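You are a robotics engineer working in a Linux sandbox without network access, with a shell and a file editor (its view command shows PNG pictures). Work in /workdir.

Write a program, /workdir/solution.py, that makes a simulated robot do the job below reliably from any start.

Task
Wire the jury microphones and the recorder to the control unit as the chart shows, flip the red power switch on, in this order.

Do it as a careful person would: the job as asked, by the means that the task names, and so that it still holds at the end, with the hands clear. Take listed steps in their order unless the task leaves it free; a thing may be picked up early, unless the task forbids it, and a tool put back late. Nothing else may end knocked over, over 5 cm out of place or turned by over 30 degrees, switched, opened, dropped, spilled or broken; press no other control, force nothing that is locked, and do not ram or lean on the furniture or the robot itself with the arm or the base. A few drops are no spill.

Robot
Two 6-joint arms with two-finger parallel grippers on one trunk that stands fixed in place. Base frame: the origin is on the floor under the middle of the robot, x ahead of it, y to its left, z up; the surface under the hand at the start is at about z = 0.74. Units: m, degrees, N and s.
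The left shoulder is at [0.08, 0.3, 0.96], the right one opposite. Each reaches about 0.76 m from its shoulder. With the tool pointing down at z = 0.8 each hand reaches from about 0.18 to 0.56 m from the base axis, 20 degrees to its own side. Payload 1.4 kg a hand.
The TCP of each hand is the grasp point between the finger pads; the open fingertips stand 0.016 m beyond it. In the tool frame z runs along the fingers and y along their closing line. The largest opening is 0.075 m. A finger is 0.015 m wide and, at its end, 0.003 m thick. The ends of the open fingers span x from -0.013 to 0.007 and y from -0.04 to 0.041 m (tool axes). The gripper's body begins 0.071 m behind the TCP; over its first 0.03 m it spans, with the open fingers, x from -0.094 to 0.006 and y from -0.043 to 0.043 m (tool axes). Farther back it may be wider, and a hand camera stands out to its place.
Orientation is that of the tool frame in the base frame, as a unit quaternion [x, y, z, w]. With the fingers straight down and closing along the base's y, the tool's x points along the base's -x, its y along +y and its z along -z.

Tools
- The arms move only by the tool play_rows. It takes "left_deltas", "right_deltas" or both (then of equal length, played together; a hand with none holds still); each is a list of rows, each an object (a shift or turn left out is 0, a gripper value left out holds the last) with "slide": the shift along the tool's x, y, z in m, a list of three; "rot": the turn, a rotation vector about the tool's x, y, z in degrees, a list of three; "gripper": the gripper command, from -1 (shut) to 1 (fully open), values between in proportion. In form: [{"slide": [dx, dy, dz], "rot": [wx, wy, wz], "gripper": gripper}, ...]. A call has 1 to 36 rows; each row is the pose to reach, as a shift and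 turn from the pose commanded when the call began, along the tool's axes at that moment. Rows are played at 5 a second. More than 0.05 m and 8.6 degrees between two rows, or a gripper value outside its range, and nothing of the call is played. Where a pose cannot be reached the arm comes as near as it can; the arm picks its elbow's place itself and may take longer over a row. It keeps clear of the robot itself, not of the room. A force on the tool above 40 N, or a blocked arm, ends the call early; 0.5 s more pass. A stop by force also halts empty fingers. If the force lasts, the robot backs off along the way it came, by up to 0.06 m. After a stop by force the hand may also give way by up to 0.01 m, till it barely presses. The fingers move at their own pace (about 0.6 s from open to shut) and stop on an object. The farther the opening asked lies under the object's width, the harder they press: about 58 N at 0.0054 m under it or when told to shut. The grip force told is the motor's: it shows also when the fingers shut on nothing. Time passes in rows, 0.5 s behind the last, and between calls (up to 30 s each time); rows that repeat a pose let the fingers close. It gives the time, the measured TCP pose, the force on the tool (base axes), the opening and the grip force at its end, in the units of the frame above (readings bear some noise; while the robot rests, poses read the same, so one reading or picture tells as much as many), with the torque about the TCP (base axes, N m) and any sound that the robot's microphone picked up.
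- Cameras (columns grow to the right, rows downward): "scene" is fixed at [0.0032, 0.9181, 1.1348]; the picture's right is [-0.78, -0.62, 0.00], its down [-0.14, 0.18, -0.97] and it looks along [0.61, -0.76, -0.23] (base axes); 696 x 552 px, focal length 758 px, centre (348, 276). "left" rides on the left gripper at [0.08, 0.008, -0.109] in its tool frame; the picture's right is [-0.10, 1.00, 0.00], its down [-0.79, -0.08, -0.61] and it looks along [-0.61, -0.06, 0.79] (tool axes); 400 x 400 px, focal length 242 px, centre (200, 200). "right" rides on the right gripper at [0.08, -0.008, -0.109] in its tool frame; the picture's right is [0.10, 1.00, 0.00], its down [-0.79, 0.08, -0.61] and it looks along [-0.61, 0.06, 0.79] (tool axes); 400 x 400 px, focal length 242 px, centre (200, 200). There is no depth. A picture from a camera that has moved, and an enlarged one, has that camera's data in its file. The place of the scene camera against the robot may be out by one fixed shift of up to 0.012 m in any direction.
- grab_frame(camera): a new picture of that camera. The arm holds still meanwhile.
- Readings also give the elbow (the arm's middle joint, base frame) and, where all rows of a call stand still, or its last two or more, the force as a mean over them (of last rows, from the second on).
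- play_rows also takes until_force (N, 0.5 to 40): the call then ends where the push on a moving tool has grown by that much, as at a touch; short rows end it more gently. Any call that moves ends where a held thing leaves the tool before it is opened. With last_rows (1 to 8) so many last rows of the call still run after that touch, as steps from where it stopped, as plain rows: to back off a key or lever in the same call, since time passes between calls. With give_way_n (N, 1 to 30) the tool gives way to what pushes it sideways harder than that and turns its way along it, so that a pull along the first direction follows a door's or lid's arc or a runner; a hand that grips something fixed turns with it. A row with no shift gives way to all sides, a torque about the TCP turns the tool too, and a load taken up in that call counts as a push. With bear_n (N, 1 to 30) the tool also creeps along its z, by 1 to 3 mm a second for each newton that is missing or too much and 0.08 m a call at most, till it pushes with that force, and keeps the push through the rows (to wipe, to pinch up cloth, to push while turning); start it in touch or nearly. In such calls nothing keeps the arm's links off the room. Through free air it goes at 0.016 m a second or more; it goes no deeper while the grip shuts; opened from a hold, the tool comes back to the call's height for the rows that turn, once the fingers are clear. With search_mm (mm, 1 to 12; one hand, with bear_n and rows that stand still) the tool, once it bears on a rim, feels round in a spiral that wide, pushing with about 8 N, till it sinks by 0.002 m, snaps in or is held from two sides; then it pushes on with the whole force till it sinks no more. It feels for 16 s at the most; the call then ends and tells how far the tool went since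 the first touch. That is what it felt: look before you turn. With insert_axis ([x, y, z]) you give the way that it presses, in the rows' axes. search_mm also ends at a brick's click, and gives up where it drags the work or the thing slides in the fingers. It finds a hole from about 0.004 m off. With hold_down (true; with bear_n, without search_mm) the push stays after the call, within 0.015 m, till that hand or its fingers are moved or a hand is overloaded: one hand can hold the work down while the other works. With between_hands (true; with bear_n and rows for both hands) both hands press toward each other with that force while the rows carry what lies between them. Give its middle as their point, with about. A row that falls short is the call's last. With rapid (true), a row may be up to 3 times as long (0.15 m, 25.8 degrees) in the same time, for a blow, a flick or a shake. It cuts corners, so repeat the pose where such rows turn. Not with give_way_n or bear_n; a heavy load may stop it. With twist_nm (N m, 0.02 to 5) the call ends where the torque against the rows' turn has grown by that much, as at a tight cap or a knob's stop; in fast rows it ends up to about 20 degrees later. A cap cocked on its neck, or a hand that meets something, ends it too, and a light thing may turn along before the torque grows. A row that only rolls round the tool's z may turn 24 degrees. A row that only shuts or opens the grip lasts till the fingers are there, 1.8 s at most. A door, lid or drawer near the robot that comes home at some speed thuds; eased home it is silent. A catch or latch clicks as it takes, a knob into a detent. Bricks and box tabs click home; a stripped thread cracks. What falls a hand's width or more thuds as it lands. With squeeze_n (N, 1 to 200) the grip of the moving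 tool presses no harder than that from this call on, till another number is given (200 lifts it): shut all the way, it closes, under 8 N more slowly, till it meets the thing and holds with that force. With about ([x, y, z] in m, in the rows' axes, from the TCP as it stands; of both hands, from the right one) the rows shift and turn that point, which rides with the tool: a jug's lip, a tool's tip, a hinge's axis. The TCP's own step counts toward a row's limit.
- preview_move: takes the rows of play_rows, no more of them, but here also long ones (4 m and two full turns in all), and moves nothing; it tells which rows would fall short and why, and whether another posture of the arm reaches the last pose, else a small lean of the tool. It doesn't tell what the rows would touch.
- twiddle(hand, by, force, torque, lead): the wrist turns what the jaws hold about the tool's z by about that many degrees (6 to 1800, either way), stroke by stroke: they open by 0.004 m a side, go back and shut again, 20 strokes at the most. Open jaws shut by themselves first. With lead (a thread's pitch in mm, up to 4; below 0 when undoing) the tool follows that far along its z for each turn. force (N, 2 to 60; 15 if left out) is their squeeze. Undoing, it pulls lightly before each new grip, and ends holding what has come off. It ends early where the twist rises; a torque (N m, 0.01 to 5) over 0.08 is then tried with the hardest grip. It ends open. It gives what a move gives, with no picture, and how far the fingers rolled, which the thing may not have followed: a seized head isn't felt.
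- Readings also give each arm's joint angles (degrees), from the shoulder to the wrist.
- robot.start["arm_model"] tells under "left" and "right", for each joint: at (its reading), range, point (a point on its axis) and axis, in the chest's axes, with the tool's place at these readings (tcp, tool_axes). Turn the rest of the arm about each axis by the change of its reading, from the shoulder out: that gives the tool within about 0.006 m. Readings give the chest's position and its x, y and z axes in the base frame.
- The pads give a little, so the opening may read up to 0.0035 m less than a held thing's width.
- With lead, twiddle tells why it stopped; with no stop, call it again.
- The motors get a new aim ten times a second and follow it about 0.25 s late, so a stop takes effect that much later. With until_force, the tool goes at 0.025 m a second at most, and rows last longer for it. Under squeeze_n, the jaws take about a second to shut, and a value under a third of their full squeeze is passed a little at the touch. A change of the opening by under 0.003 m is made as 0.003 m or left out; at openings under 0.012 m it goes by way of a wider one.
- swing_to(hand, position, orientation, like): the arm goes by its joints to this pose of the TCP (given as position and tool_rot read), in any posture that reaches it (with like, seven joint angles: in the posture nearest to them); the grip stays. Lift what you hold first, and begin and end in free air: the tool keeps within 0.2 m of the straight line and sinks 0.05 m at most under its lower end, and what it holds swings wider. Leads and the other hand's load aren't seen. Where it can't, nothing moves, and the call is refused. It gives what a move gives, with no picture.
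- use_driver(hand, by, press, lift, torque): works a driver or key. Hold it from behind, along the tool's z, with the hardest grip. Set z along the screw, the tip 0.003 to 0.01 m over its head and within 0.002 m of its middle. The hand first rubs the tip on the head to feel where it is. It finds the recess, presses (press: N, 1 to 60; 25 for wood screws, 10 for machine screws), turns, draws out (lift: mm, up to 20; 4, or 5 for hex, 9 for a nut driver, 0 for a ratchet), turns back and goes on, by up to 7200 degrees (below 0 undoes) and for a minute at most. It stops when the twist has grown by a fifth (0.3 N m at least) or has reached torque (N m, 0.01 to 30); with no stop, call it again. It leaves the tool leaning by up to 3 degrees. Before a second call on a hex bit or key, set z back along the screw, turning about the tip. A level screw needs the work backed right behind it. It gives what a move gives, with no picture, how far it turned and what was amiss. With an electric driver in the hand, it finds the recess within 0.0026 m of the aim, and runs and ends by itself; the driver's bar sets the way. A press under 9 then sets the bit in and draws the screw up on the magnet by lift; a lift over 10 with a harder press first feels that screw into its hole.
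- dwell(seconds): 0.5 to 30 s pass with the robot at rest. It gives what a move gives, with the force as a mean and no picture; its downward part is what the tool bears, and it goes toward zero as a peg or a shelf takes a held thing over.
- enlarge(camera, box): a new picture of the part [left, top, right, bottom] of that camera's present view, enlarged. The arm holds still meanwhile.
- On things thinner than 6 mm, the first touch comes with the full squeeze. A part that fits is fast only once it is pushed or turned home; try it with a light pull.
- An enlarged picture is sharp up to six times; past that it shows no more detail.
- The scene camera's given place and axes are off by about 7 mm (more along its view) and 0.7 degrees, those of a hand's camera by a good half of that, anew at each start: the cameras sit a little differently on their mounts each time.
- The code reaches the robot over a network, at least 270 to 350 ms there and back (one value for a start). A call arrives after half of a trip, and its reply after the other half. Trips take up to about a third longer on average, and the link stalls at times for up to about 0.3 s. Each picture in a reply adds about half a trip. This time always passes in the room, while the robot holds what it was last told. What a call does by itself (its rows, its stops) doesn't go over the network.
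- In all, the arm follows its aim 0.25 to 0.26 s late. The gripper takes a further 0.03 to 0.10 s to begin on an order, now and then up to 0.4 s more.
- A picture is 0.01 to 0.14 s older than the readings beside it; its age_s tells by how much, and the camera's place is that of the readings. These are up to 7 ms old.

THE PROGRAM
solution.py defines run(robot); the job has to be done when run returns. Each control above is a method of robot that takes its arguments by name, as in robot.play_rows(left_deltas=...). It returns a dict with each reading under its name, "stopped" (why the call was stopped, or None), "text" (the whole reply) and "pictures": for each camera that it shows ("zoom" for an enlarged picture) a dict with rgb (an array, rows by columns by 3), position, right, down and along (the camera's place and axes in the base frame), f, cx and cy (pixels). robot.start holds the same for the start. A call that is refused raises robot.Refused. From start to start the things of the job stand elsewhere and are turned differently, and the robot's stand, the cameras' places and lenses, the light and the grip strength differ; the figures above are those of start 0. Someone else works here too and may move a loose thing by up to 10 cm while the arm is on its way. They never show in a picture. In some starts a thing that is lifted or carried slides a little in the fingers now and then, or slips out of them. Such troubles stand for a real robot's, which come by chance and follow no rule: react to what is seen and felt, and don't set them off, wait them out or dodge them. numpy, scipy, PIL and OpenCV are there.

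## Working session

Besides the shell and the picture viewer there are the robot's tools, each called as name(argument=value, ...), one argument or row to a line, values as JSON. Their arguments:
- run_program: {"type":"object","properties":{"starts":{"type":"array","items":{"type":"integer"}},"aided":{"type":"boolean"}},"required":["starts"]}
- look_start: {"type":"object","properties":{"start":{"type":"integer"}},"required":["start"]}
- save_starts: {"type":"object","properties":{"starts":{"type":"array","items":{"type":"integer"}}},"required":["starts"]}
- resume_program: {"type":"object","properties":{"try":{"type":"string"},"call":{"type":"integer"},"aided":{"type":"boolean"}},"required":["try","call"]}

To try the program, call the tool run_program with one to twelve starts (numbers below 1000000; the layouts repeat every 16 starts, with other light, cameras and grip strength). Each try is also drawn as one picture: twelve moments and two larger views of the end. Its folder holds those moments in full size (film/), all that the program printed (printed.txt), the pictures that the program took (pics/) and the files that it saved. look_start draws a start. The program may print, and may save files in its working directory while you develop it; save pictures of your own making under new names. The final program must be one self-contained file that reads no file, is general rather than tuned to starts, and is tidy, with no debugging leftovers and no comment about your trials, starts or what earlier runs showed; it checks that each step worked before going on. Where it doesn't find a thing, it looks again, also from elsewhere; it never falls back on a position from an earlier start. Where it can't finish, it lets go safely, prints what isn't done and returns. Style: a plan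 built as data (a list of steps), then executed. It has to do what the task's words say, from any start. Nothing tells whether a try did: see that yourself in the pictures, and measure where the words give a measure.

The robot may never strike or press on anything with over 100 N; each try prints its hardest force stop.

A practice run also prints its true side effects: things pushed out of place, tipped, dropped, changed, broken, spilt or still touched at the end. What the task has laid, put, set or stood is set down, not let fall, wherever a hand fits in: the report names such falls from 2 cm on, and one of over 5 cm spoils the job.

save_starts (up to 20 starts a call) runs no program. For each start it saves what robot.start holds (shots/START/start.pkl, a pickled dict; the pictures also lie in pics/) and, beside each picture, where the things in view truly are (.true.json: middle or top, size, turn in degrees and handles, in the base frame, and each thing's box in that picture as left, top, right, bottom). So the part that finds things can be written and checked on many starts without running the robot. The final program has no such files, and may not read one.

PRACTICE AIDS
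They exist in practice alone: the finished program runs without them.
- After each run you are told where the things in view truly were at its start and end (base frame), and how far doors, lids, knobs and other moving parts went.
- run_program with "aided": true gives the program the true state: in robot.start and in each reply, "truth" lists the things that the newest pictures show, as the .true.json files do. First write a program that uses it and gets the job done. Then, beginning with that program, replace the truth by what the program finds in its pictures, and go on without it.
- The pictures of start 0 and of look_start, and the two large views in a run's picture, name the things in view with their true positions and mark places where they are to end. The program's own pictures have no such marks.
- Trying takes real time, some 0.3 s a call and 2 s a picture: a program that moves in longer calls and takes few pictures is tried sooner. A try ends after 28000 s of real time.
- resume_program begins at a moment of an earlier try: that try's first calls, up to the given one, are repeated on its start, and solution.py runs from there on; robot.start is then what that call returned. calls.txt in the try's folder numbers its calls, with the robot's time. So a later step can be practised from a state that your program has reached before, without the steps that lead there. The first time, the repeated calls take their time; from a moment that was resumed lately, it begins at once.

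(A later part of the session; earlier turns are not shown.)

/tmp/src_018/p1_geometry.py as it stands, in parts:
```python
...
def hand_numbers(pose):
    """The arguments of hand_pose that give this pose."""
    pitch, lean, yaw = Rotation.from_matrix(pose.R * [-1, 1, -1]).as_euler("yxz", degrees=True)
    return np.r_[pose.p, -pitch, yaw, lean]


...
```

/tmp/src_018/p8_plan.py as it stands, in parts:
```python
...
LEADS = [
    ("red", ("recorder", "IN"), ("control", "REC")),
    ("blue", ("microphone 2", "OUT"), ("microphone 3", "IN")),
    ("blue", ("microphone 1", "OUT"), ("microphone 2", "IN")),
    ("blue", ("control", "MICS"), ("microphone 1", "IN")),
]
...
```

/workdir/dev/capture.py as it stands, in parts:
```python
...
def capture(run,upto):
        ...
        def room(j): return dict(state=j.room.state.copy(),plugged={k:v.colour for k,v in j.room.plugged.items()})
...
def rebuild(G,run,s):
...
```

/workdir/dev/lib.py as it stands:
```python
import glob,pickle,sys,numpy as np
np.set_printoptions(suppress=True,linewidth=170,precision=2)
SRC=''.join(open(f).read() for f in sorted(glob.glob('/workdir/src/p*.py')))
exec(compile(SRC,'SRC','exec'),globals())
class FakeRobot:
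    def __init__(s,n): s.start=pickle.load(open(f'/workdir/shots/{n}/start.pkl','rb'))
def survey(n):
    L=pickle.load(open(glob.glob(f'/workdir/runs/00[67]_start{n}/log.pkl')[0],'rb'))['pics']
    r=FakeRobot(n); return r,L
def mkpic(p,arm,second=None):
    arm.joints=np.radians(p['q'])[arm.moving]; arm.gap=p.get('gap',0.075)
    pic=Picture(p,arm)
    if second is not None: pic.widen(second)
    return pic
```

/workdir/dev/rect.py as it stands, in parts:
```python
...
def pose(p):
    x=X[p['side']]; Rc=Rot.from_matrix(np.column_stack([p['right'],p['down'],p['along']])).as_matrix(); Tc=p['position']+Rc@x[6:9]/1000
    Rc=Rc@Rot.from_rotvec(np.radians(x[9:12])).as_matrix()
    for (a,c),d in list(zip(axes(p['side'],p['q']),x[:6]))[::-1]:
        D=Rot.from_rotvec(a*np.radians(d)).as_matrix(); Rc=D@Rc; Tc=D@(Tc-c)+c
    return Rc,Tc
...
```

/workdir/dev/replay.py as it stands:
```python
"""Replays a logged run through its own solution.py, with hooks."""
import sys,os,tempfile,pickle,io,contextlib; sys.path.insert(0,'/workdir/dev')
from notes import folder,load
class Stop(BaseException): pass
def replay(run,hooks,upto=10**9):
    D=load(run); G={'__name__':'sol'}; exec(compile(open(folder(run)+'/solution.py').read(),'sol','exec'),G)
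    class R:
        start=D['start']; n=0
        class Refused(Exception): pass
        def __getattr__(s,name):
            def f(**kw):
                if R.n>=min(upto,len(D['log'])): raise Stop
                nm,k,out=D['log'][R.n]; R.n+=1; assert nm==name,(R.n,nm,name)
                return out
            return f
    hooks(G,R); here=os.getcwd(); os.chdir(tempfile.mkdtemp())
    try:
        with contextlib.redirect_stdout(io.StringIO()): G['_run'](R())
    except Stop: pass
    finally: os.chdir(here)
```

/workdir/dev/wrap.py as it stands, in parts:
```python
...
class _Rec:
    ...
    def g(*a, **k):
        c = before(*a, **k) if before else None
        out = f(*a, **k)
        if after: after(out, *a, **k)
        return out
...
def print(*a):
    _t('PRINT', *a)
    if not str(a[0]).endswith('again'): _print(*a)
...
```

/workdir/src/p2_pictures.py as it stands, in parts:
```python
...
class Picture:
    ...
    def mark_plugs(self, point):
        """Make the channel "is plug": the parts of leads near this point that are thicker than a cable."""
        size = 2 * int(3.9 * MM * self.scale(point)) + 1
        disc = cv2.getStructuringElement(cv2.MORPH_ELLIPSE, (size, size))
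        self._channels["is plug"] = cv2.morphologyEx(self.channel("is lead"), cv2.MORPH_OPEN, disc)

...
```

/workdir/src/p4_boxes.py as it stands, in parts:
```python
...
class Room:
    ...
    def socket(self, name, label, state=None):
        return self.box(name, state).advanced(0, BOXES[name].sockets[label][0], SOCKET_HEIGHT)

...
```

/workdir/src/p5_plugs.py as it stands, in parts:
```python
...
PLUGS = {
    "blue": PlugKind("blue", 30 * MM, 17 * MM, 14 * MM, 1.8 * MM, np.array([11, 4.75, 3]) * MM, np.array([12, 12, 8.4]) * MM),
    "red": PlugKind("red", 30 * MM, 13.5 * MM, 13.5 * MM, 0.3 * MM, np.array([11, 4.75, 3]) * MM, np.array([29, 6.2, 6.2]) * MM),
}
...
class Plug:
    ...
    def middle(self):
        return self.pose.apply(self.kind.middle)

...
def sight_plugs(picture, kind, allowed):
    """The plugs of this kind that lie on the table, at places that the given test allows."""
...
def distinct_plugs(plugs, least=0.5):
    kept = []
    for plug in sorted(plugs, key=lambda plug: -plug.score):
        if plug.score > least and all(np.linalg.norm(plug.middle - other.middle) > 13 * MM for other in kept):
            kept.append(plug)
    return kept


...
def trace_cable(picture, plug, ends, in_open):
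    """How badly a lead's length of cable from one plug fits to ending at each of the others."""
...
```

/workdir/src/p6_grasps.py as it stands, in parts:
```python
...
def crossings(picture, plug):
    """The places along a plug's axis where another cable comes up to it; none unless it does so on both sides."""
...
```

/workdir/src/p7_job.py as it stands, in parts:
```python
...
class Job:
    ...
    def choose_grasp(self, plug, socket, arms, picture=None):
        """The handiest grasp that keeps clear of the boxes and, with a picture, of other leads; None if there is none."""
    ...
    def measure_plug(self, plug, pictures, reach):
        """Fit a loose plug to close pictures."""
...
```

```bash
cd /workdir/dev; export OMP_NUM_THREADS=1 OPENBLAS_NUM_THREADS=1; cat > a.py <<'E'
from lib import *
from capture import capture,rebuild
import time
G=globals()
for run,u in (('18:20',260),('18:32',400),('18:29',290),('18:17',350)):
    for s in capture(run,u):
        job,pics,plugs=rebuild(G,run,s); k=PLUGS[s['colour']]
        if s['tag']=='map' and (run,s['call']) in (('18:20',257),('18:32',156),('18:29',280),('18:20',191)):
            t=time.time(); found=distinct_plugs([q for p in pics[:2] for q in sight_plugs(p,k,job.room.in_open)],0.3)
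            print(run,s['call'],['%.0f,%.0f/%.0f %.2f'%(*p.middle[:2]*1000,np.degrees(p.pose.yaw),p.score) for p in found],'%.1fs'%(time.time()-t))
            found=[p for p in found if p.score>0.5]
            print(np.round(np.min([[trace_cable(p,q,found,job.room.in_open) for q in found] for p in pics[:2]],0)).clip(0,99).astype(int).tolist())
        if s['tag']=='above':
            p=pics[0]; p.mark_plugs(plugs[0].middle); plug=job.measure_plug(plugs[0],pics,0.02)
            sock=min([x for l in LEADS for x in l[1:] if x not in job.room.plugged and l[0]==k.colour],key=lambda x:job.room.socket(*x).p[1])
            t=time.time(); g=job.choose_grasp(plug,sock,[p.arm],p); c=crossings(p,plug)
            print('  ',run,s['call'],'cross',np.round([c.min()*1e3,c.max()*1e3]) if len(c) else '-',g and (np.round(hand_numbers(g.tool)*[1e3,1e3,1e3,1,1,1]),round(g.gap*1e3),round(g.run_in*1e3),round(g.run_out*1e3)),'%.1fs'%(time.time()-t))
E
python a.py
```

```text
   18:20 40 cross - (array([386., 181., 759.,  30., -88.,   0.]), 28, 0, 0) 0.0s
   18:20 90 cross - (array([334., 195., 759.,  30., -86.,   0.]), 28, 0, 0) 0.0s
   18:20 138 cross - (array([ 468., -101.,  759.,   30.,   92.,    0.]), 31, 0, 0) 0.0s
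18:20 191 ['440,-108/105 0.99', '404,-110/105 0.98', '450,189/-98 0.98', '502,180/-100 0.97', '398,-150/49 0.79'] 1.0s
[[32, 3, 99, 99, 21], [3, 28, 99, 99, 20], [99, 99, 82, 5, 99], [99, 99, 4, 32, 99], [42, 20, 99, 99, 53]]
   18:20 194 cross [-15.   3.] (array([ 391., -160.,  759.,   30.,   49.,    0.]), 27, -12, 37) 0.2s
18:20 257 ['503,180/-98 1.00', '450,189/-99 0.97', '423,-105/95 0.89', '445,-105/104 0.75'] 0.8s
[[40, 4, 99, 99], [6, 80, 99, 99], [99, 99, 8, 3], [99, 99, 3, 8]]
   18:20 259 cross - (array([ 452.,  198.,  760.,   30., -100.,    0.]), 31, 0, 0) 0.4s
   18:32 40 cross - (array([421., 218., 759.,  30., -93.,   0.]), 28, 0, 0) 0.0s
   18:32 90 cross - (array([363., 241., 759.,  30., -73.,   0.]), 28, 0, 0) 0.0s
18:32 156 ['417,10/113 0.99', '466,31/114 0.99', '362,-136/103 0.98', '415,-124/103 0.97', '439,286/-113 0.76', '489,268/-109 0.73'] 0.8s
[[51, 2, 99, 99, 99, 99], [2, 65, 99, 87, 99, 99], [99, 99, 49, 3, 99, 99], [99, 99, 3, 50, 99, 99], [99, 99, 99, 99, 14, 5], [99, 99, 99, 99, 4, 37]]
   18:32 159 cross - (array([ 361., -148.,  759.,   30.,   92.,    0.]), 34, 0, 0) 0.0s
   18:32 222 cross - (array([ 437., -117.,  759.,   30.,   85.,    0.]), 27, 0, 0) 0.0s
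   18:32 272 cross - (array([467.,  21., 759.,  30., 103.,   0.]), 34, 0, 0) 0.1s
   18:32 319 cross - (array([413.,   3., 759.,  30.,  49.,   0.]), 31, 0, 0) 0.0s
   18:32 367 cross [-15.  -3.] (array([ 440.,  298.,  759.,   30., -101.,    0.]), 34, 0, 0) 0.2s
   18:32 393 cross [-45. -37.] (array([440., 227., 759.,  30., -65.,   0.]), 31, 10, 0) 0.0s
   18:29 40 cross - (array([372., 209., 759.,  30., -89.,   0.]), 28, 0, 0) 0.0s
   18:29 88 cross - (array([316., 202., 759.,  30., -82.,   0.]), 28, 0, 0) 0.0s
   18:29 133 cross - (array([ 446., -116.,  760.,   30.,   91.,    0.]), 34, 0, 0) 0.0s
   18:29 184 cross - (array([ 377., -154.,  761.,   30.,   57.,    0.]), 31, 0, 0) 0.0s
   18:29 235 cross - (array([ 413., -122.,  761.,   30.,   86.,    0.]), 31, 0, 0) 0.0s
18:29 280 ['435,126/-98 1.00', '488,119/-97 1.00', '489,-69/86 0.89', '304,-159/-87 0.56', '325,-156/-98 0.48', '369,53/122 0.46', '357,5/94 0.45', '461,-137/46 0.45', '390,70/57 0.44', '407,-218/131 0.44', '398,-95/2 0.41', '460,54/40 0.40', '330,-126/-0 0.40', '303,-72/-105 0.40', '462,-1/-101 0.38', '343,-52/159 0.37', '310,-58/-143 0.36', '326,-82/-125 0.36', '434,63/48 0.34', '429,-33/-31 0.33', '367,-17/-150 0.32', '377,-86/-110 0.31', '389,38/-152 0.30'] 3.1s
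[[86, 4, 99, 99], [4, 25, 99, 99], [99, 99, 18, 32], [99, 99, 99, 99]]
   18:29 283 cross - None 1.2s
   18:17 40 cross - (array([ 397.,  106.,  759.,   30., -104.,    0.]), 28, 0, 0) 0.0s
   18:17 94 cross - (array([ 352.,  286.,  761.,   30., -105.,   -9.]), 30, 0, 0) 0.0s
   18:17 142 cross - (array([445., -97., 762.,  30.,  91.,  -9.]), 36, 0, 0) 0.2s
   18:17 193 cross - (array([ 370., -171.,  760.,   30.,   57.,    0.]), 31, 0, 0) 0.0s
   18:17 241 cross - (array([342., -54., 761.,  30.,  76.,   0.]), 31, 0, 0) 0.0s
   18:17 289 cross - (array([289., -39., 762.,  30.,  75.,   0.]), 31, 0, 0) 0.0s
   18:17 337 cross [-33. -16.] (array([399., 225., 762.,  30., -96.,   0.]), 31, 31, 0) 0.2s
```

```bash
cd /workdir && ls && wc -l src/*.py solution.py && ls dev
```

```text
dev
pics
runs
shots
solution.py
src
start0
   146 src/p1_geometry.py
   210 src/p2_pictures.py
   209 src/p3_arm.py
   304 src/p4_boxes.py
   252 src/p5_plugs.py
   225 src/p6_grasps.py
   537 src/p7_job.py
    35 src/p8_plan.py
  2006 solution.py
  3924 total
a.py
b.py
base0.py
blk.py
build.py
cache_0_left.pkl
cache_0_right.pkl
cache_10_left.pkl
cache_10_right.pkl
cache_11_left.pkl
cache_11_right.pkl
cache_12_left.pkl
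cache_12_right.pkl
cache_13_left.pkl
cache_13_right.pkl
cache_14_left.pkl
cache_14_right.pkl
cache_15_left.pkl
cache_15_right.pkl
cache_1_left.pkl
cache_1_right.pkl
cache_2_left.pkl
cache_2_right.pkl
cache_3_left.pkl
cache_3_right.pkl
cache_4_left.pkl
cache_4_right.pkl
cache_5_left.pkl
cache_5_right.pkl
cache_6_left.pkl
cache_6_right.pkl
cache_7_left.pkl
cache_7_right.pkl
cache_8_left.pkl
cache_8_right.pkl
cache_9_left.pkl
cache_9_right.pkl
cal.py
cap_18_17_350.pkl
cap_18_20_260.pkl
cap_18_29_290.pkl
cap_18_32_400.pkl
capture.py
det.py
dims.py
ed.py
exp1.py
exp2.py
exp3.py
exp4.py
exp5.py
exp_common.py
geo.py
held_16_16.pkl
held_16_23.pkl
held_16_27.pkl
heldset.py
heldtest.py
kin.py
kin0.pkl
lib.py
m0.png
m1.png
m2.png
m3.png
maps.py
mont.py
notes.py
pairtest.py
rect.py
replay.py
sfm.py
sfm0.pkl
snap.py
state.py
stiff.py
sum.py
t.png
tile.py
tr.py
tr.sh
wrap.py
```

```bash
cd /workdir && cat src/p1_geometry.py src/p2_pictures.py src/p3_arm.py
```

```text
"""Wire the jury microphones and the recorder to the control unit, then switch it on.

The hand cameras do all the measuring. The printed socket plates serve as
targets for finding the boxes and for calibrating the arms; each plug is
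measured on the table and again in the fingers, and is lined up with its socket
in one and the same picture before it is pushed home.
"""
import functools
import itertools
import re
from dataclasses import dataclass

import cv2
import numpy as np
from scipy import ndimage
from scipy.spatial.transform import Rotation

MM = 0.001
TABLE = 0.74
UP = np.array([0.0, 0.0, 1.0])


class Trouble(Exception):
    """Something didn't work out; it may be tried again."""


# ------------------------------------------------------------------ geometry

def turn(vector):
    """The rotation matrix of a rotation vector in radians."""
    return cv2.Rodrigues(np.asarray(vector, float))[0]


def turn_vector(matrix):
    return Rotation.from_matrix(matrix).as_rotvec()


def unit(vectors):
    return vectors / np.maximum(np.linalg.norm(vectors, axis=-1, keepdims=True), 1e-12)


def wrap(angle):
    return (angle + np.pi) % (2 * np.pi) - np.pi


@dataclass
class Pose:
    R: np.ndarray
    p: np.ndarray

    def __matmul__(self, other):
        return Pose(self.R @ other.R, self.R @ other.p + self.p)

    def inverse(self):
        return Pose(self.R.T, -self.R.T @ self.p)

    def apply(self, points):
        return np.asarray(points) @ self.R.T + self.p

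    def shifted(self, shift):
        """Moved along the outer frame's axes."""
        return Pose(self.R, self.p + shift)

    def advanced(self, x=0.0, y=0.0, z=0.0):
        """Moved along its own axes."""
        return Pose(self.R, self.apply([x, y, z]))

    def nudged(self, twist):
        """Shifted by twist[:3] and turned on the spot by twist[3:]."""
        return Pose(turn(twist[3:]) @ self.R, self.p + twist[:3])

    def toward(self, other, share):
        step = turn_vector(other.R @ self.R.T)
        return self.nudged(share * np.r_[other.p - self.p, step])

    @property
    def yaw(self):
        return np.arctan2(self.R[1, 0], self.R[0, 0])


def level_pose(x, y, z, yaw):
    return Pose(turn(UP * yaw), np.array([x, y, z], float))


def screw(axis, point, angle):
    R = turn(axis * angle)
    return Pose(R, point - R @ point)


def hand_pose(x, y, z, tilt, yaw=0.0, lean=0.0):
    """Fingers down, tilted forward, headed by yaw and leant sideways (degrees)."""
    return Pose(Rotation.from_euler("yxz", [180 - tilt, lean, yaw], degrees=True).as_matrix(), np.array([x, y, z]))


def hand_numbers(pose):
    """The arguments of hand_pose that give this pose."""
    pitch, lean, yaw = Rotation.from_matrix(pose.R * [-1, 1, -1]).as_euler("yxz", degrees=True)
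    return np.r_[pose.p, -pitch, yaw, lean]


def raised(pose, height):
    return pose.shifted(UP * max(0.0, height - pose.p[2]))


def tukey(residuals, limit):
    return np.clip(1 - (residuals / limit) ** 2, 0, None) ** 2


# ---------------------------------------------------------------- the things

SOCKET_HEIGHT = 26 * MM
BOX_HEIGHT = 58 * MM
BOX_DEPTH = 120 * MM
PLATE = np.array([24.15, 21.6]) * MM
SLOT = np.array([13.4, 9.8]) * MM
RING = 8.15 * MM
LABEL_BAND = (14.8 * MM, 27.2 * MM)
LABEL_WIDTH = {"IN": 14.8 * MM, "OUT": 32 * MM, "REC": 29.1 * MM, "MICS": 36.9 * MM}


@dataclass(frozen=True, eq=False)
class BoxKind:
    """A box's front: its width, its shade and its sockets as label: (offset to the left, plug colour)."""
    width: float
    dark: bool
    least_score: float
    sockets: dict


MICROPHONE = BoxKind(125 * MM, True, 0.72, {"IN": (32 * MM, "blue"), "OUT": (-32 * MM, "blue")})
BOXES = {
    "recorder": BoxKind(110 * MM, False, 0.7, {"IN": (0.0, "red")}),
    "control": BoxKind(180 * MM, False, 0.56, {"REC": (50 * MM, "red"), "MICS": (-50 * MM, "blue")}),
    "microphone 1": MICROPHONE,
    "microphone 2": MICROPHONE,
    "microphone 3": MICROPHONE,
}

CABLE = 400 * MM

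OPEN = 75 * MM
TRAVEL_HEIGHT = TABLE + 0.11
FINGERTIP = np.array([7.0, 0.0, 16.0]) * MM
FINGER_PROFILE = np.array([
    # tool z, forward reach (tool -x), thickness
    [16, 8, 2], [-8, 24, 6], [-20, 33, 10], [-36, 58, 19], [-50, 92, 27], [-71, 94, 32]]) * MM


# ------------------------------------------------------------------ pictures

class Picture:
    """A hand camera's picture. Its pose is the best estimate of where the camera truly was."""

    def __init__(self, shot, arm):
        self.rgb = shot["rgb"].astype(np.float32)
        self.f = shot["f"]
        self.centre = np.array([shot["cx"], shot["cy"]]) - 0.5
        self.arm = arm
        self.gap = arm.gap
        self.joints = arm.joints.copy()
        self.read_tool = camera_pose(shot) @ arm.given_mount.inverse()
        self.pose = arm.corrected(self.read_tool, self.joints) @ arm.mount
        self._channels = {}

    def widen(self, right_half):
        """Join the neighbouring enlargement on, matching its exposure."""
        seam = np.median((self.rgb[:, -2:].mean(1) + 1) / (right_half["rgb"][:, :2].mean(1) + 1), axis=0)
        self.rgb = np.hstack([self.rgb, right_half["rgb"] * seam.astype(np.float32)])

    @property
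    def tool(self):
        return self.pose @ self.arm.mount.inverse()

    def channel(self, name):
        if name not in self._channels:
            r, g, b = cv2.split(self.rgb)
            if name == "free":
                image = self._free_of_hand()
            elif name == "grey":
                image = (r + g + b) / 3
            elif name == "light":
                image = self.rgb.max(2)
            elif name == "blue":
                image = b - r
            elif name == "red":
                image = r - g
            elif name == "is blue":
                image = (b - r > 0.28 * b + 8) & (b > 50)
            elif name == "is red":
                image = (r - np.maximum(g, b) > 0.38 * r + 8) & (r > 45)
            elif name == "is lead":
                image = np.maximum(self.channel("is blue"), self.channel("is red")) * self.channel("free")
            else:
                leads = self.channel("is blue") * (b > 85) + self.channel("is red") * (r > 60)
                leads = cv2.dilate(leads, np.ones((5, 5)))
                image = self.channel("free") * (leads == 0)
            self._channels[name] = image.astype(np.float32)
        return self._channels[name]

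    def _free_of_hand(self):
        mask = np.ones(self.rgb.shape[:2], np.uint8)
        to_camera = self.arm.mount.inverse()
        for part in hand_parts(self.gap, margin=0.6 * MM):
            pixels = self._pixels(to_camera.apply(part))
            cv2.fillConvexPoly(mask, cv2.convexHull(np.round(pixels).astype(np.int32)), 0)
        return mask

    def cover(self, cloud):
        """Take whatever lies behind this convex cloud as hidden."""
        cv2.fillConvexPoly(self.channel("bare"), cv2.convexHull(np.round(self.project(cloud)).astype(np.int32)), 0)

    def mark_plugs(self, point):
        """Make the channel "is plug": the parts of leads near this point that are thicker than a cable."""
        size = 2 * int(3.9 * MM * self.scale(point)) + 1
        disc = cv2.getStructuringElement(cv2.MORPH_ELLIPSE, (size, size))
        self._channels["is plug"] = cv2.morphologyEx(self.channel("is lead"), cv2.MORPH_OPEN, disc)

    def _pixels(self, local):
        return self.f * local[..., :2] / np.maximum(local[..., 2:], 5 * MM) + self.centre

    def project(self, points):
        return self._pixels((np.asarray(points) - self.pose.p) @ self.pose.R)

    def scale(self, points):
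        """Pixels per metre at these points."""
        return self.f / np.maximum((np.asarray(points) - self.pose.p) @ self.pose.R[:, 2], 5 * MM)

    def read(self, name, pixels):
        """A channel's values at these pixels; zero outside the picture."""
        pixels = np.asarray(pixels, np.float32)
        grid = pixels.reshape(len(pixels), -1, 2)
        values = cv2.remap(self.channel(name), grid, None, cv2.INTER_LINEAR)
        return values.reshape(pixels.shape[:-1])

    def sample(self, name, points):
        return self.read(name, self.project(points))

    def on_plane(self, pixels, height):
        rays = np.concatenate([(pixels - self.centre) / self.f, np.ones(pixels.shape[:-1] + (1,))], -1) @ self.pose.R.T
        return self.pose.p + rays * (height - self.pose.p[2]) / np.minimum(rays[..., 2:], -1e-3)

    def slopes(self, points, normals):
        """How far each point's image moves along its pixel normal as the point moves in the room."""
        local = (points - self.pose.p) @ self.pose.R
        along = -(normals * local[:, :2]).sum(1, keepdims=True) / local[:, 2:]
        return (np.hstack([normals, along]) * self.f / local[:, 2:]) @ self.pose.R.T

    def find_edges(self, name, pixels, normals, reach, sign, length=2.0, mask="free"):
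        """Offsets along the normals to the nearest clear edge, and each edge's strength.

        sign is +1 where the channel rises along the normal, -1 where it falls, 0 for a thin light line.
        """
        steps = np.arange(-np.ceil(reach + 2), np.ceil(reach + 2) + 0.1, 0.5)
        tangents = normals[:, ::-1] * [1, -1] * np.reshape(length, (-1, 1))
        grid = (pixels[:, None, None] + steps[:, None, None] * normals[:, None, None]
                + np.linspace(-1, 1, 5)[:, None] * tangents[:, None, None])
        profile = self.read(name, grid).mean(2)
        usable = ndimage.minimum_filter1d(self.read(mask, grid).min(2), 7, axis=1) > 0.99
        sign = np.broadcast_to(sign, len(pixels))[:, None]
        rise = 2 * ndimage.gaussian_filter1d(profile, 2.0, axis=1, order=1, mode="nearest")
        line = -6 * ndimage.gaussian_filter1d(profile, 2.4, axis=1, order=2, mode="nearest")
        response = np.where(sign == 0, line, rise * sign)
        left, middle, right = response[:, :-2], response[:, 1:-1], response[:, 2:]
        steps = steps[1:-1]
        peak = (middle >= left) & (middle > right) & usable[:, 1:-1] & (np.abs(steps) <= reach)
        merit = np.where(peak, middle * (1 - 0.5 * (steps / reach) ** 2), 0)
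        rows, best = np.arange(len(pixels)), merit.argmax(1)
        left, middle, right = left[rows, best], middle[rows, best], right[rows, best]
        offset = steps[best] + 0.25 * np.clip((right - left) / np.maximum(2 * middle - left - right, 1e-6), -1, 1)
        return offset, np.where(merit[rows, best] > 0, middle, 0)

    def edge_normals(self, points, tangents, outwards):
        """Where edge points appear, and the pixel normals that point to their outer side."""
        pixels = self.project(points)
        normals = unit(self.project(points + MM * tangents) - pixels)[:, ::-1] * [1, -1]
        side = ((self.project(points + MM * outwards) - pixels) * normals).sum(1, keepdims=True)
        return pixels, normals * np.where(side < 0, -1, 1)


def camera_pose(shot):
    axes = np.column_stack([shot["right"], shot["down"], shot["along"]])
    return Pose(Rotation.from_matrix(axes).as_matrix(), np.array(shot["position"], float))


def hand_parts(gap, margin=0.0):
    """The fingers and the gripper's body as convex clouds of points in the tool frame."""
    parts = []
    for side in (-1, 1):
        rings = [[(x, side * (gap / 2 + y), z + margin) for x in (FINGERTIP[0] + margin, -reach)
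                  for y in (-margin, thickness + margin)] for z, reach, thickness in FINGER_PROFILE]
        parts += [np.array(low + high) for low, high in zip(rings, rings[1:])]
    parts.append(np.array(list(itertools.product((0.008, -0.094), (-0.05, 0.05), (-0.052, -0.1)))))
    return parts


def masked_match(image, mask, template, visible):
    """Normalised correlation of a template over an image, counting only unmasked pixels."""
    def total(a, b):
        return cv2.matchTemplate(a, b, cv2.TM_CCORR)

    image = (image - image[mask > 0].mean() if mask.any() else image) * mask
    template = template - template.mean()
    ones = np.ones_like(template)
    count = np.maximum(total(mask, ones), 1)
    image_sum, template_sum = total(image, ones), total(mask, template)
    covariance = total(image, template) - image_sum * template_sum / count
    spread = (np.maximum(total(image * image, ones) - image_sum ** 2 / count, 4 * count)
              * np.maximum(total(mask, template * template) - template_sum ** 2 / count, 1e-3 * count))
    return np.where(count >= visible * template.size, covariance / np.sqrt(spread), 0)


def fit_fingers(picture):
    """Where the camera sits on its hand, from the outlines of the open fingertips; None if they aren't clear."""
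    picture.pose = picture.arm.given_mount
    points, tangents, outwards, sides = [], [], [], []
    for side in (-1, 1):
        inner = FINGERTIP + [0, side * picture.gap / 2, 0]
        back = (inner + [0, side * 1.9 * MM, 0], np.array([0, side * 0.175, -1]), side, 4, 22)
        end = (inner, np.array([-1, 0, 0]), -side, 2.5, 10)
        for start, along, facing, near, far in (back, end):
            for distance in np.linspace(near, far, 10):
                points.append(start + along * distance * MM)
                tangents.append(along)
                outwards.append([0, facing, 0])
                sides.append(side)
    points, tangents, outwards, sides = map(np.array, (points, tangents, outwards, sides))

    pixels, normals = picture.edge_normals(points, tangents, outwards)
    shifts = np.stack(np.meshgrid(np.arange(-70, 71.0), np.arange(-80, 81.0)), -1).reshape(-1, 1, 2)
    found = np.zeros_like(pixels)
    for side in (-1, 1):
        mine = sides == side
        outside, inside = (picture.read("light", pixels[mine] + shifts + way * 2 * normals[mine]) for way in (1, -1))
        contrast = np.clip((outside - inside) / (outside + inside + 20), -0.1, 0.3) * (np.minimum(outside, inside) > 0)
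        found[mine] = pixels[mine] + shifts[contrast.mean(1).argmax()]
    for _ in range(5):
        slopes = np.vstack([picture.slopes(points, np.tile(axis, (len(points), 1))) for axis in np.eye(2)])
        misfit = (picture.project(points) - found).T.ravel()
        picture.pose = picture.pose.shifted(np.linalg.lstsq(slopes, misfit, rcond=None)[0])

    picture._channels["free"] = np.ones(picture.rgb.shape[:2], np.float32)
    for reach in (6, 4, 3, 2, 2):
        pixels, normals = picture.edge_normals(points, tangents, outwards)
        offset, strength = picture.find_edges("light", pixels, normals, reach, 1)
        weight = (strength > 5) * tukey(offset, reach + 0.5)
        slopes = picture.slopes(points, normals)
        slopes = np.hstack([-slopes, np.cross(slopes, points - FINGERTIP)])
        stiffness = np.diag([1e3] * 3 + [0.3 / np.radians(0.4) ** 2] * 3)
        off_given = np.r_[0, 0, 0, turn_vector(picture.pose.R @ picture.arm.given_mount.R.T)]
        step = np.linalg.solve(slopes.T @ (weight[:, None] * slopes) + stiffness,
                               slopes.T @ (weight * offset) - stiffness @ off_given)
        about_tip = Pose(turn(step[3:]), FINGERTIP - turn(step[3:]) @ FINGERTIP + step[:3])
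        picture.pose = about_tip @ picture.pose
    agreed = ((strength > 5) & (np.abs(offset) < 1)).reshape(4, -1).mean(1)
    plausible = np.linalg.norm(picture.pose.p - picture.arm.given_mount.p) < 22 * MM
    return picture.pose if agreed.min() >= 0.5 and plausible else None


# ---------------------------------------------------------------------- arms

class Arm:
    """One arm: its kinematics, its calibration and its moves, all in true poses."""

    ERROR_SPREAD = np.r_[np.radians([0.7] * 3 + [2.2] * 3 + [0.4] * 3), [3 * MM, 1.5 * MM, 1.5 * MM]]
    STIFFNESS = np.array([300, 300, 300, 12, 12, 12])  # N m per radian, shoulder to wrist

    def __init__(self, robot, side):
        self.robot, self.side = robot, side
        self.sign = 1 if side == "left" else -1
        model = robot.start["arm_model"][side]
        self.moving = [j for j, axis in enumerate(model["axis"]) if np.linalg.norm(axis) > 0.5]
        chest = Pose(np.array(robot.start["chest axes"]).T, np.array(robot.start["chest position"]))
        self.home = np.radians(model["at"])[self.moving]
        self.limits = np.radians(model["range"])[self.moving]
        self.axes = unit(np.array(model["axis"])[self.moving] @ chest.R.T)
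        self.points = chest.apply(np.array(model["point"])[self.moving])
        self.clicked = False
        self.take_readings(robot.start)
        self.home_tool = self.read_tool
        self.command = self.read_tool
        self.given_mount = self.read_tool.inverse() @ camera_pose(robot.start["pictures"][side])
        self.mount = self.given_mount
        self.focal = robot.start["pictures"][side]["f"]
        self.errors = np.zeros(len(self.ERROR_SPREAD))

    def take_readings(self, reply):
        self.read_tool = Pose(Rotation.from_quat(reply[self.side + "_tool_rot"]).as_matrix(),
                              np.array(reply[self.side + "_position"]))
        self.joints = np.radians(reply[self.side + "_joint angles"])[self.moving]
        self.gap = reply[self.side + "_finger_gap"]
        self.listen(reply)

    def listen(self, reply):
        self.clicked |= bool(re.search(r"^heard.*(snap|click)", reply["text"], re.MULTILINE))

    def chain(self, joints):
        """The joints' axes, points on them, and the tool's pose at these angles."""
        moved = Pose(np.eye(3), np.zeros(3))
        axes, points = [], []
        for axis, point, angle in zip(self.axes, self.points, joints - self.home):
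            axes.append(moved.R @ axis)
            points.append(moved.apply(point))
            moved = moved @ screw(axis, point, angle)
        return np.array(axes), np.array(points), moved @ self.home_tool

    def solve(self, tool, seed=None):
        """Joint angles for a tool pose, and how far (radians) they stay inside their limits; below 0 if out of reach."""
        joints = (self.home if seed is None else seed).copy()
        for _ in range(40):
            axes, points, now = self.chain(joints)
            miss = np.r_[tool.p - now.p, 0.2 * turn_vector(tool.R @ now.R.T)]
            if np.linalg.norm(miss) < 0.05 * MM:
                return joints, min((joints - self.limits[:, 0]).min(), (self.limits[:, 1] - joints).min())
            slopes = np.hstack([np.cross(axes, now.p - points), 0.2 * axes]).T
            step = np.linalg.solve(slopes.T @ slopes + 1e-5 * np.eye(6), slopes.T @ miss)
            step *= min(1, 0.5 / np.abs(step).max())
            joints = np.clip(joints + step, self.limits[:, 0] - 0.1, self.limits[:, 1] + 0.1)
        return joints, -1.0

    def error_axes(self, read_tool, joints):
        """The axes about which the true hand is turned from the read one: the joints, and the mount at the fingertips."""
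        axes, points, _ = self.chain(joints)
        return np.vstack([axes, read_tool.R.T]), np.vstack([points, [read_tool.apply(FINGERTIP)] * 3])

    def corrected(self, read_tool, joints):
        pose = read_tool
        for axis, point, angle in list(zip(*self.error_axes(read_tool, joints), self.errors))[::-1]:
            pose = screw(axis, point, angle) @ pose
        return pose.shifted(self.errors[9:])

    def error_slopes(self, read_tool, joints, point):
        """How a frame at this point of the hand shifts and turns with each of the arm's errors."""
        axes, points = self.error_axes(read_tool, joints)
        return np.hstack([np.hstack([np.cross(axes, point - points), axes]).T, np.eye(6, 3)])

    @property
    def tool(self):
        return self.corrected(self.read_tool, self.joints)

    def as_read(self, tool):
        """What the readings will say when the tool is truly at this pose."""
        joints, _ = self.solve(tool, self.joints)
        joints = joints - self.errors[:6]
        read = tool
        for _ in range(2):
            read = read @ self.corrected(read, joints).inverse() @ tool
        return read

    def reaches(self, tool):
        seed = self.home.copy()
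        seed[-1] = np.radians(np.clip(hand_numbers(tool)[4], -100, 100))
        margin = np.radians(3) + np.abs(self.errors[3:6]).max()
        return all(self.solve(pose, seed + self.errors[:6])[1] > margin for pose in (tool, raised(tool, TRAVEL_HEIGHT)))

    def play(self, commands, gap=None, **options):
        """Play commanded poses as rows, with the fingers at this opening. Gives whether all of them ran."""
        for first in range(0, len(commands), 24):
            rows = []
            for pose in commands[first:first + 24]:
                step = self.command.inverse() @ pose
                rows.append({"slide": step.p.tolist(), "rot": np.degrees(turn_vector(step.R)).tolist()})
                if gap is not None:
                    rows[-1]["gripper"] = float(np.clip(2 * gap / OPEN - 1, -1, 1))
            reply = self.robot.play_rows(**{self.side + "_deltas": rows}, **options)
            self.take_readings(reply)
            if reply["stopped"] or "out of reach" in reply["text"]:
                self.command = self.read_tool
                return False
            self.command = pose
        return True

    def steer(self, *commands, stride=30 * MM, gap=None, **options):
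        """Take the command through these poses in straight lines, a stride to a row, and rest at the last."""
        rows, last = [], hand_numbers(self.command)
        for numbers in map(hand_numbers, commands):
            way = numbers - last
            count = int(max(np.linalg.norm(way[:3]) / stride, np.abs(way[3:]).sum() / 8)) + 1
            rows += [hand_pose(*(last + way * (k + 1) / count)) for k in range(count)]
            last = numbers
        return self.play(rows + rows[-1:], gap, **options)

    def move(self, *tools, **options):
        """Go through these true poses."""
        if not self.steer(*map(self.as_read, tools), **options):
            raise Trouble(f"the {self.side} arm was stopped on its way")

    def travel(self, tool, gap=None):
        """Go to a pose by a way that passes over the boxes."""
        self.command = self.read_tool
        self.move(raised(self.tool, TRAVEL_HEIGHT), raised(tool, TRAVEL_HEIGHT), tool, gap=gap)

    def visit(self, tools, gap):
        """Travel to each of these poses that is within reach, one for each turn of the caller's loop."""
        for tool in filter(self.reaches, tools):
            self.travel(tool, gap)
            yield tool

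    def approach(self, *tools, stride=8 * MM):
        """Go through poses nearby, making up for half of what the soft joints have left the hand off its command."""
        slack = self.command.toward(self.read_tool, 0.5).inverse() @ self.command
        if not self.steer(*[self.as_read(tool) @ slack for tool in tools], stride=stride):
            raise Trouble(f"the {self.side} arm was stopped on its way")

    def land(self, *tools):
        """Go through these poses, and come down gently on the last."""
        self.approach(*[tool.shifted(UP * 4 * MM) for tool in tools])
        self.approach(tools[-1], stride=1.5 * MM)

    def haul(self, *tools):
        """Take a lead through these poses in short steps, and give way if it is caught."""
        way, loaded = [self.tool], self.gap
        for tool in tools:
            last, step = hand_numbers(way[-1]), hand_numbers(tool) - hand_numbers(way[-1])
            count = int(max(np.linalg.norm(step[:3]) / (12 * MM), np.abs(step[3:]).max() / 10)) + 1
            way += [hand_pose(*(last + step * (k + 1) / count)) for k in range(count)]
        done, strain = 0, 0.0
        while done < len(way) - 1:
            ahead = way[done + 1:done + (4 if strain < 2.5 else 2)]
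            self.move(*ahead, stride=15 * MM)
            done += len(ahead)
            strain = np.degrees(np.linalg.norm(turn_vector(self.slack.R)))
            if self.gap < 0.6 * loaded:
                raise Trouble("the lead has slipped out of the fingers")
            if strain > 6:
                self.move(*way[max(0, done - 4):done][::-1], stride=15 * MM)
                raise Trouble("the cable is caught")

    @property
    def slack(self):
        """Where the command lies in the tool's frame."""
        return self.read_tool.inverse() @ self.command

    def deflections(self, point, force):
        """How far each joint gives when the hand pushes with this force at a point."""
        axes, points, _ = self.chain(self.joints)
        return np.cross(axes, point - points) @ force / self.STIFFNESS

    def yielding(self, point, force):
        """How far the command has to lie beyond the tool, in the tool's frame, to push with this force at a point."""
        return self.chain(self.joints)[2].inverse() @ self.chain(self.joints + self.deflections(point, force))[2]

    def strongest(self, point, direction):
        """The most force that the wrist can exert this way without being taken for blocked."""
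        return np.radians(17) / np.abs(self.deflections(point, direction)).max()

    def set_fingers(self, gap):
        self.play([self.command] * 4, gap)

    def zoom(self, box):
        reply = self.robot.enlarge(camera=self.side, box=[int(edge) for edge in box])
        self.listen(reply)
        return reply["pictures"]["zoom"]

    def wide_picture(self):
        """The half of the camera's view that the fingers leave free, enlarged twice."""
        picture = Picture(self.zoom([0, 0, 200, 200]), self)
        picture.widen(self.zoom([200, 0, 400, 200]))
        return picture

    def close_picture(self, point, width):
        """An enlargement of a field this wide around where this point should be."""
        local = (self.tool @ self.mount).inverse().apply(point)
        size = int(np.clip(self.focal * width / local[2], 68, 240))
        corner = np.clip(self.focal * local[:2] / local[2] + 200 - size / 2, 0, 400 - size).astype(int)
        return Picture(self.zoom([*corner, *(corner + size)]), self)
```

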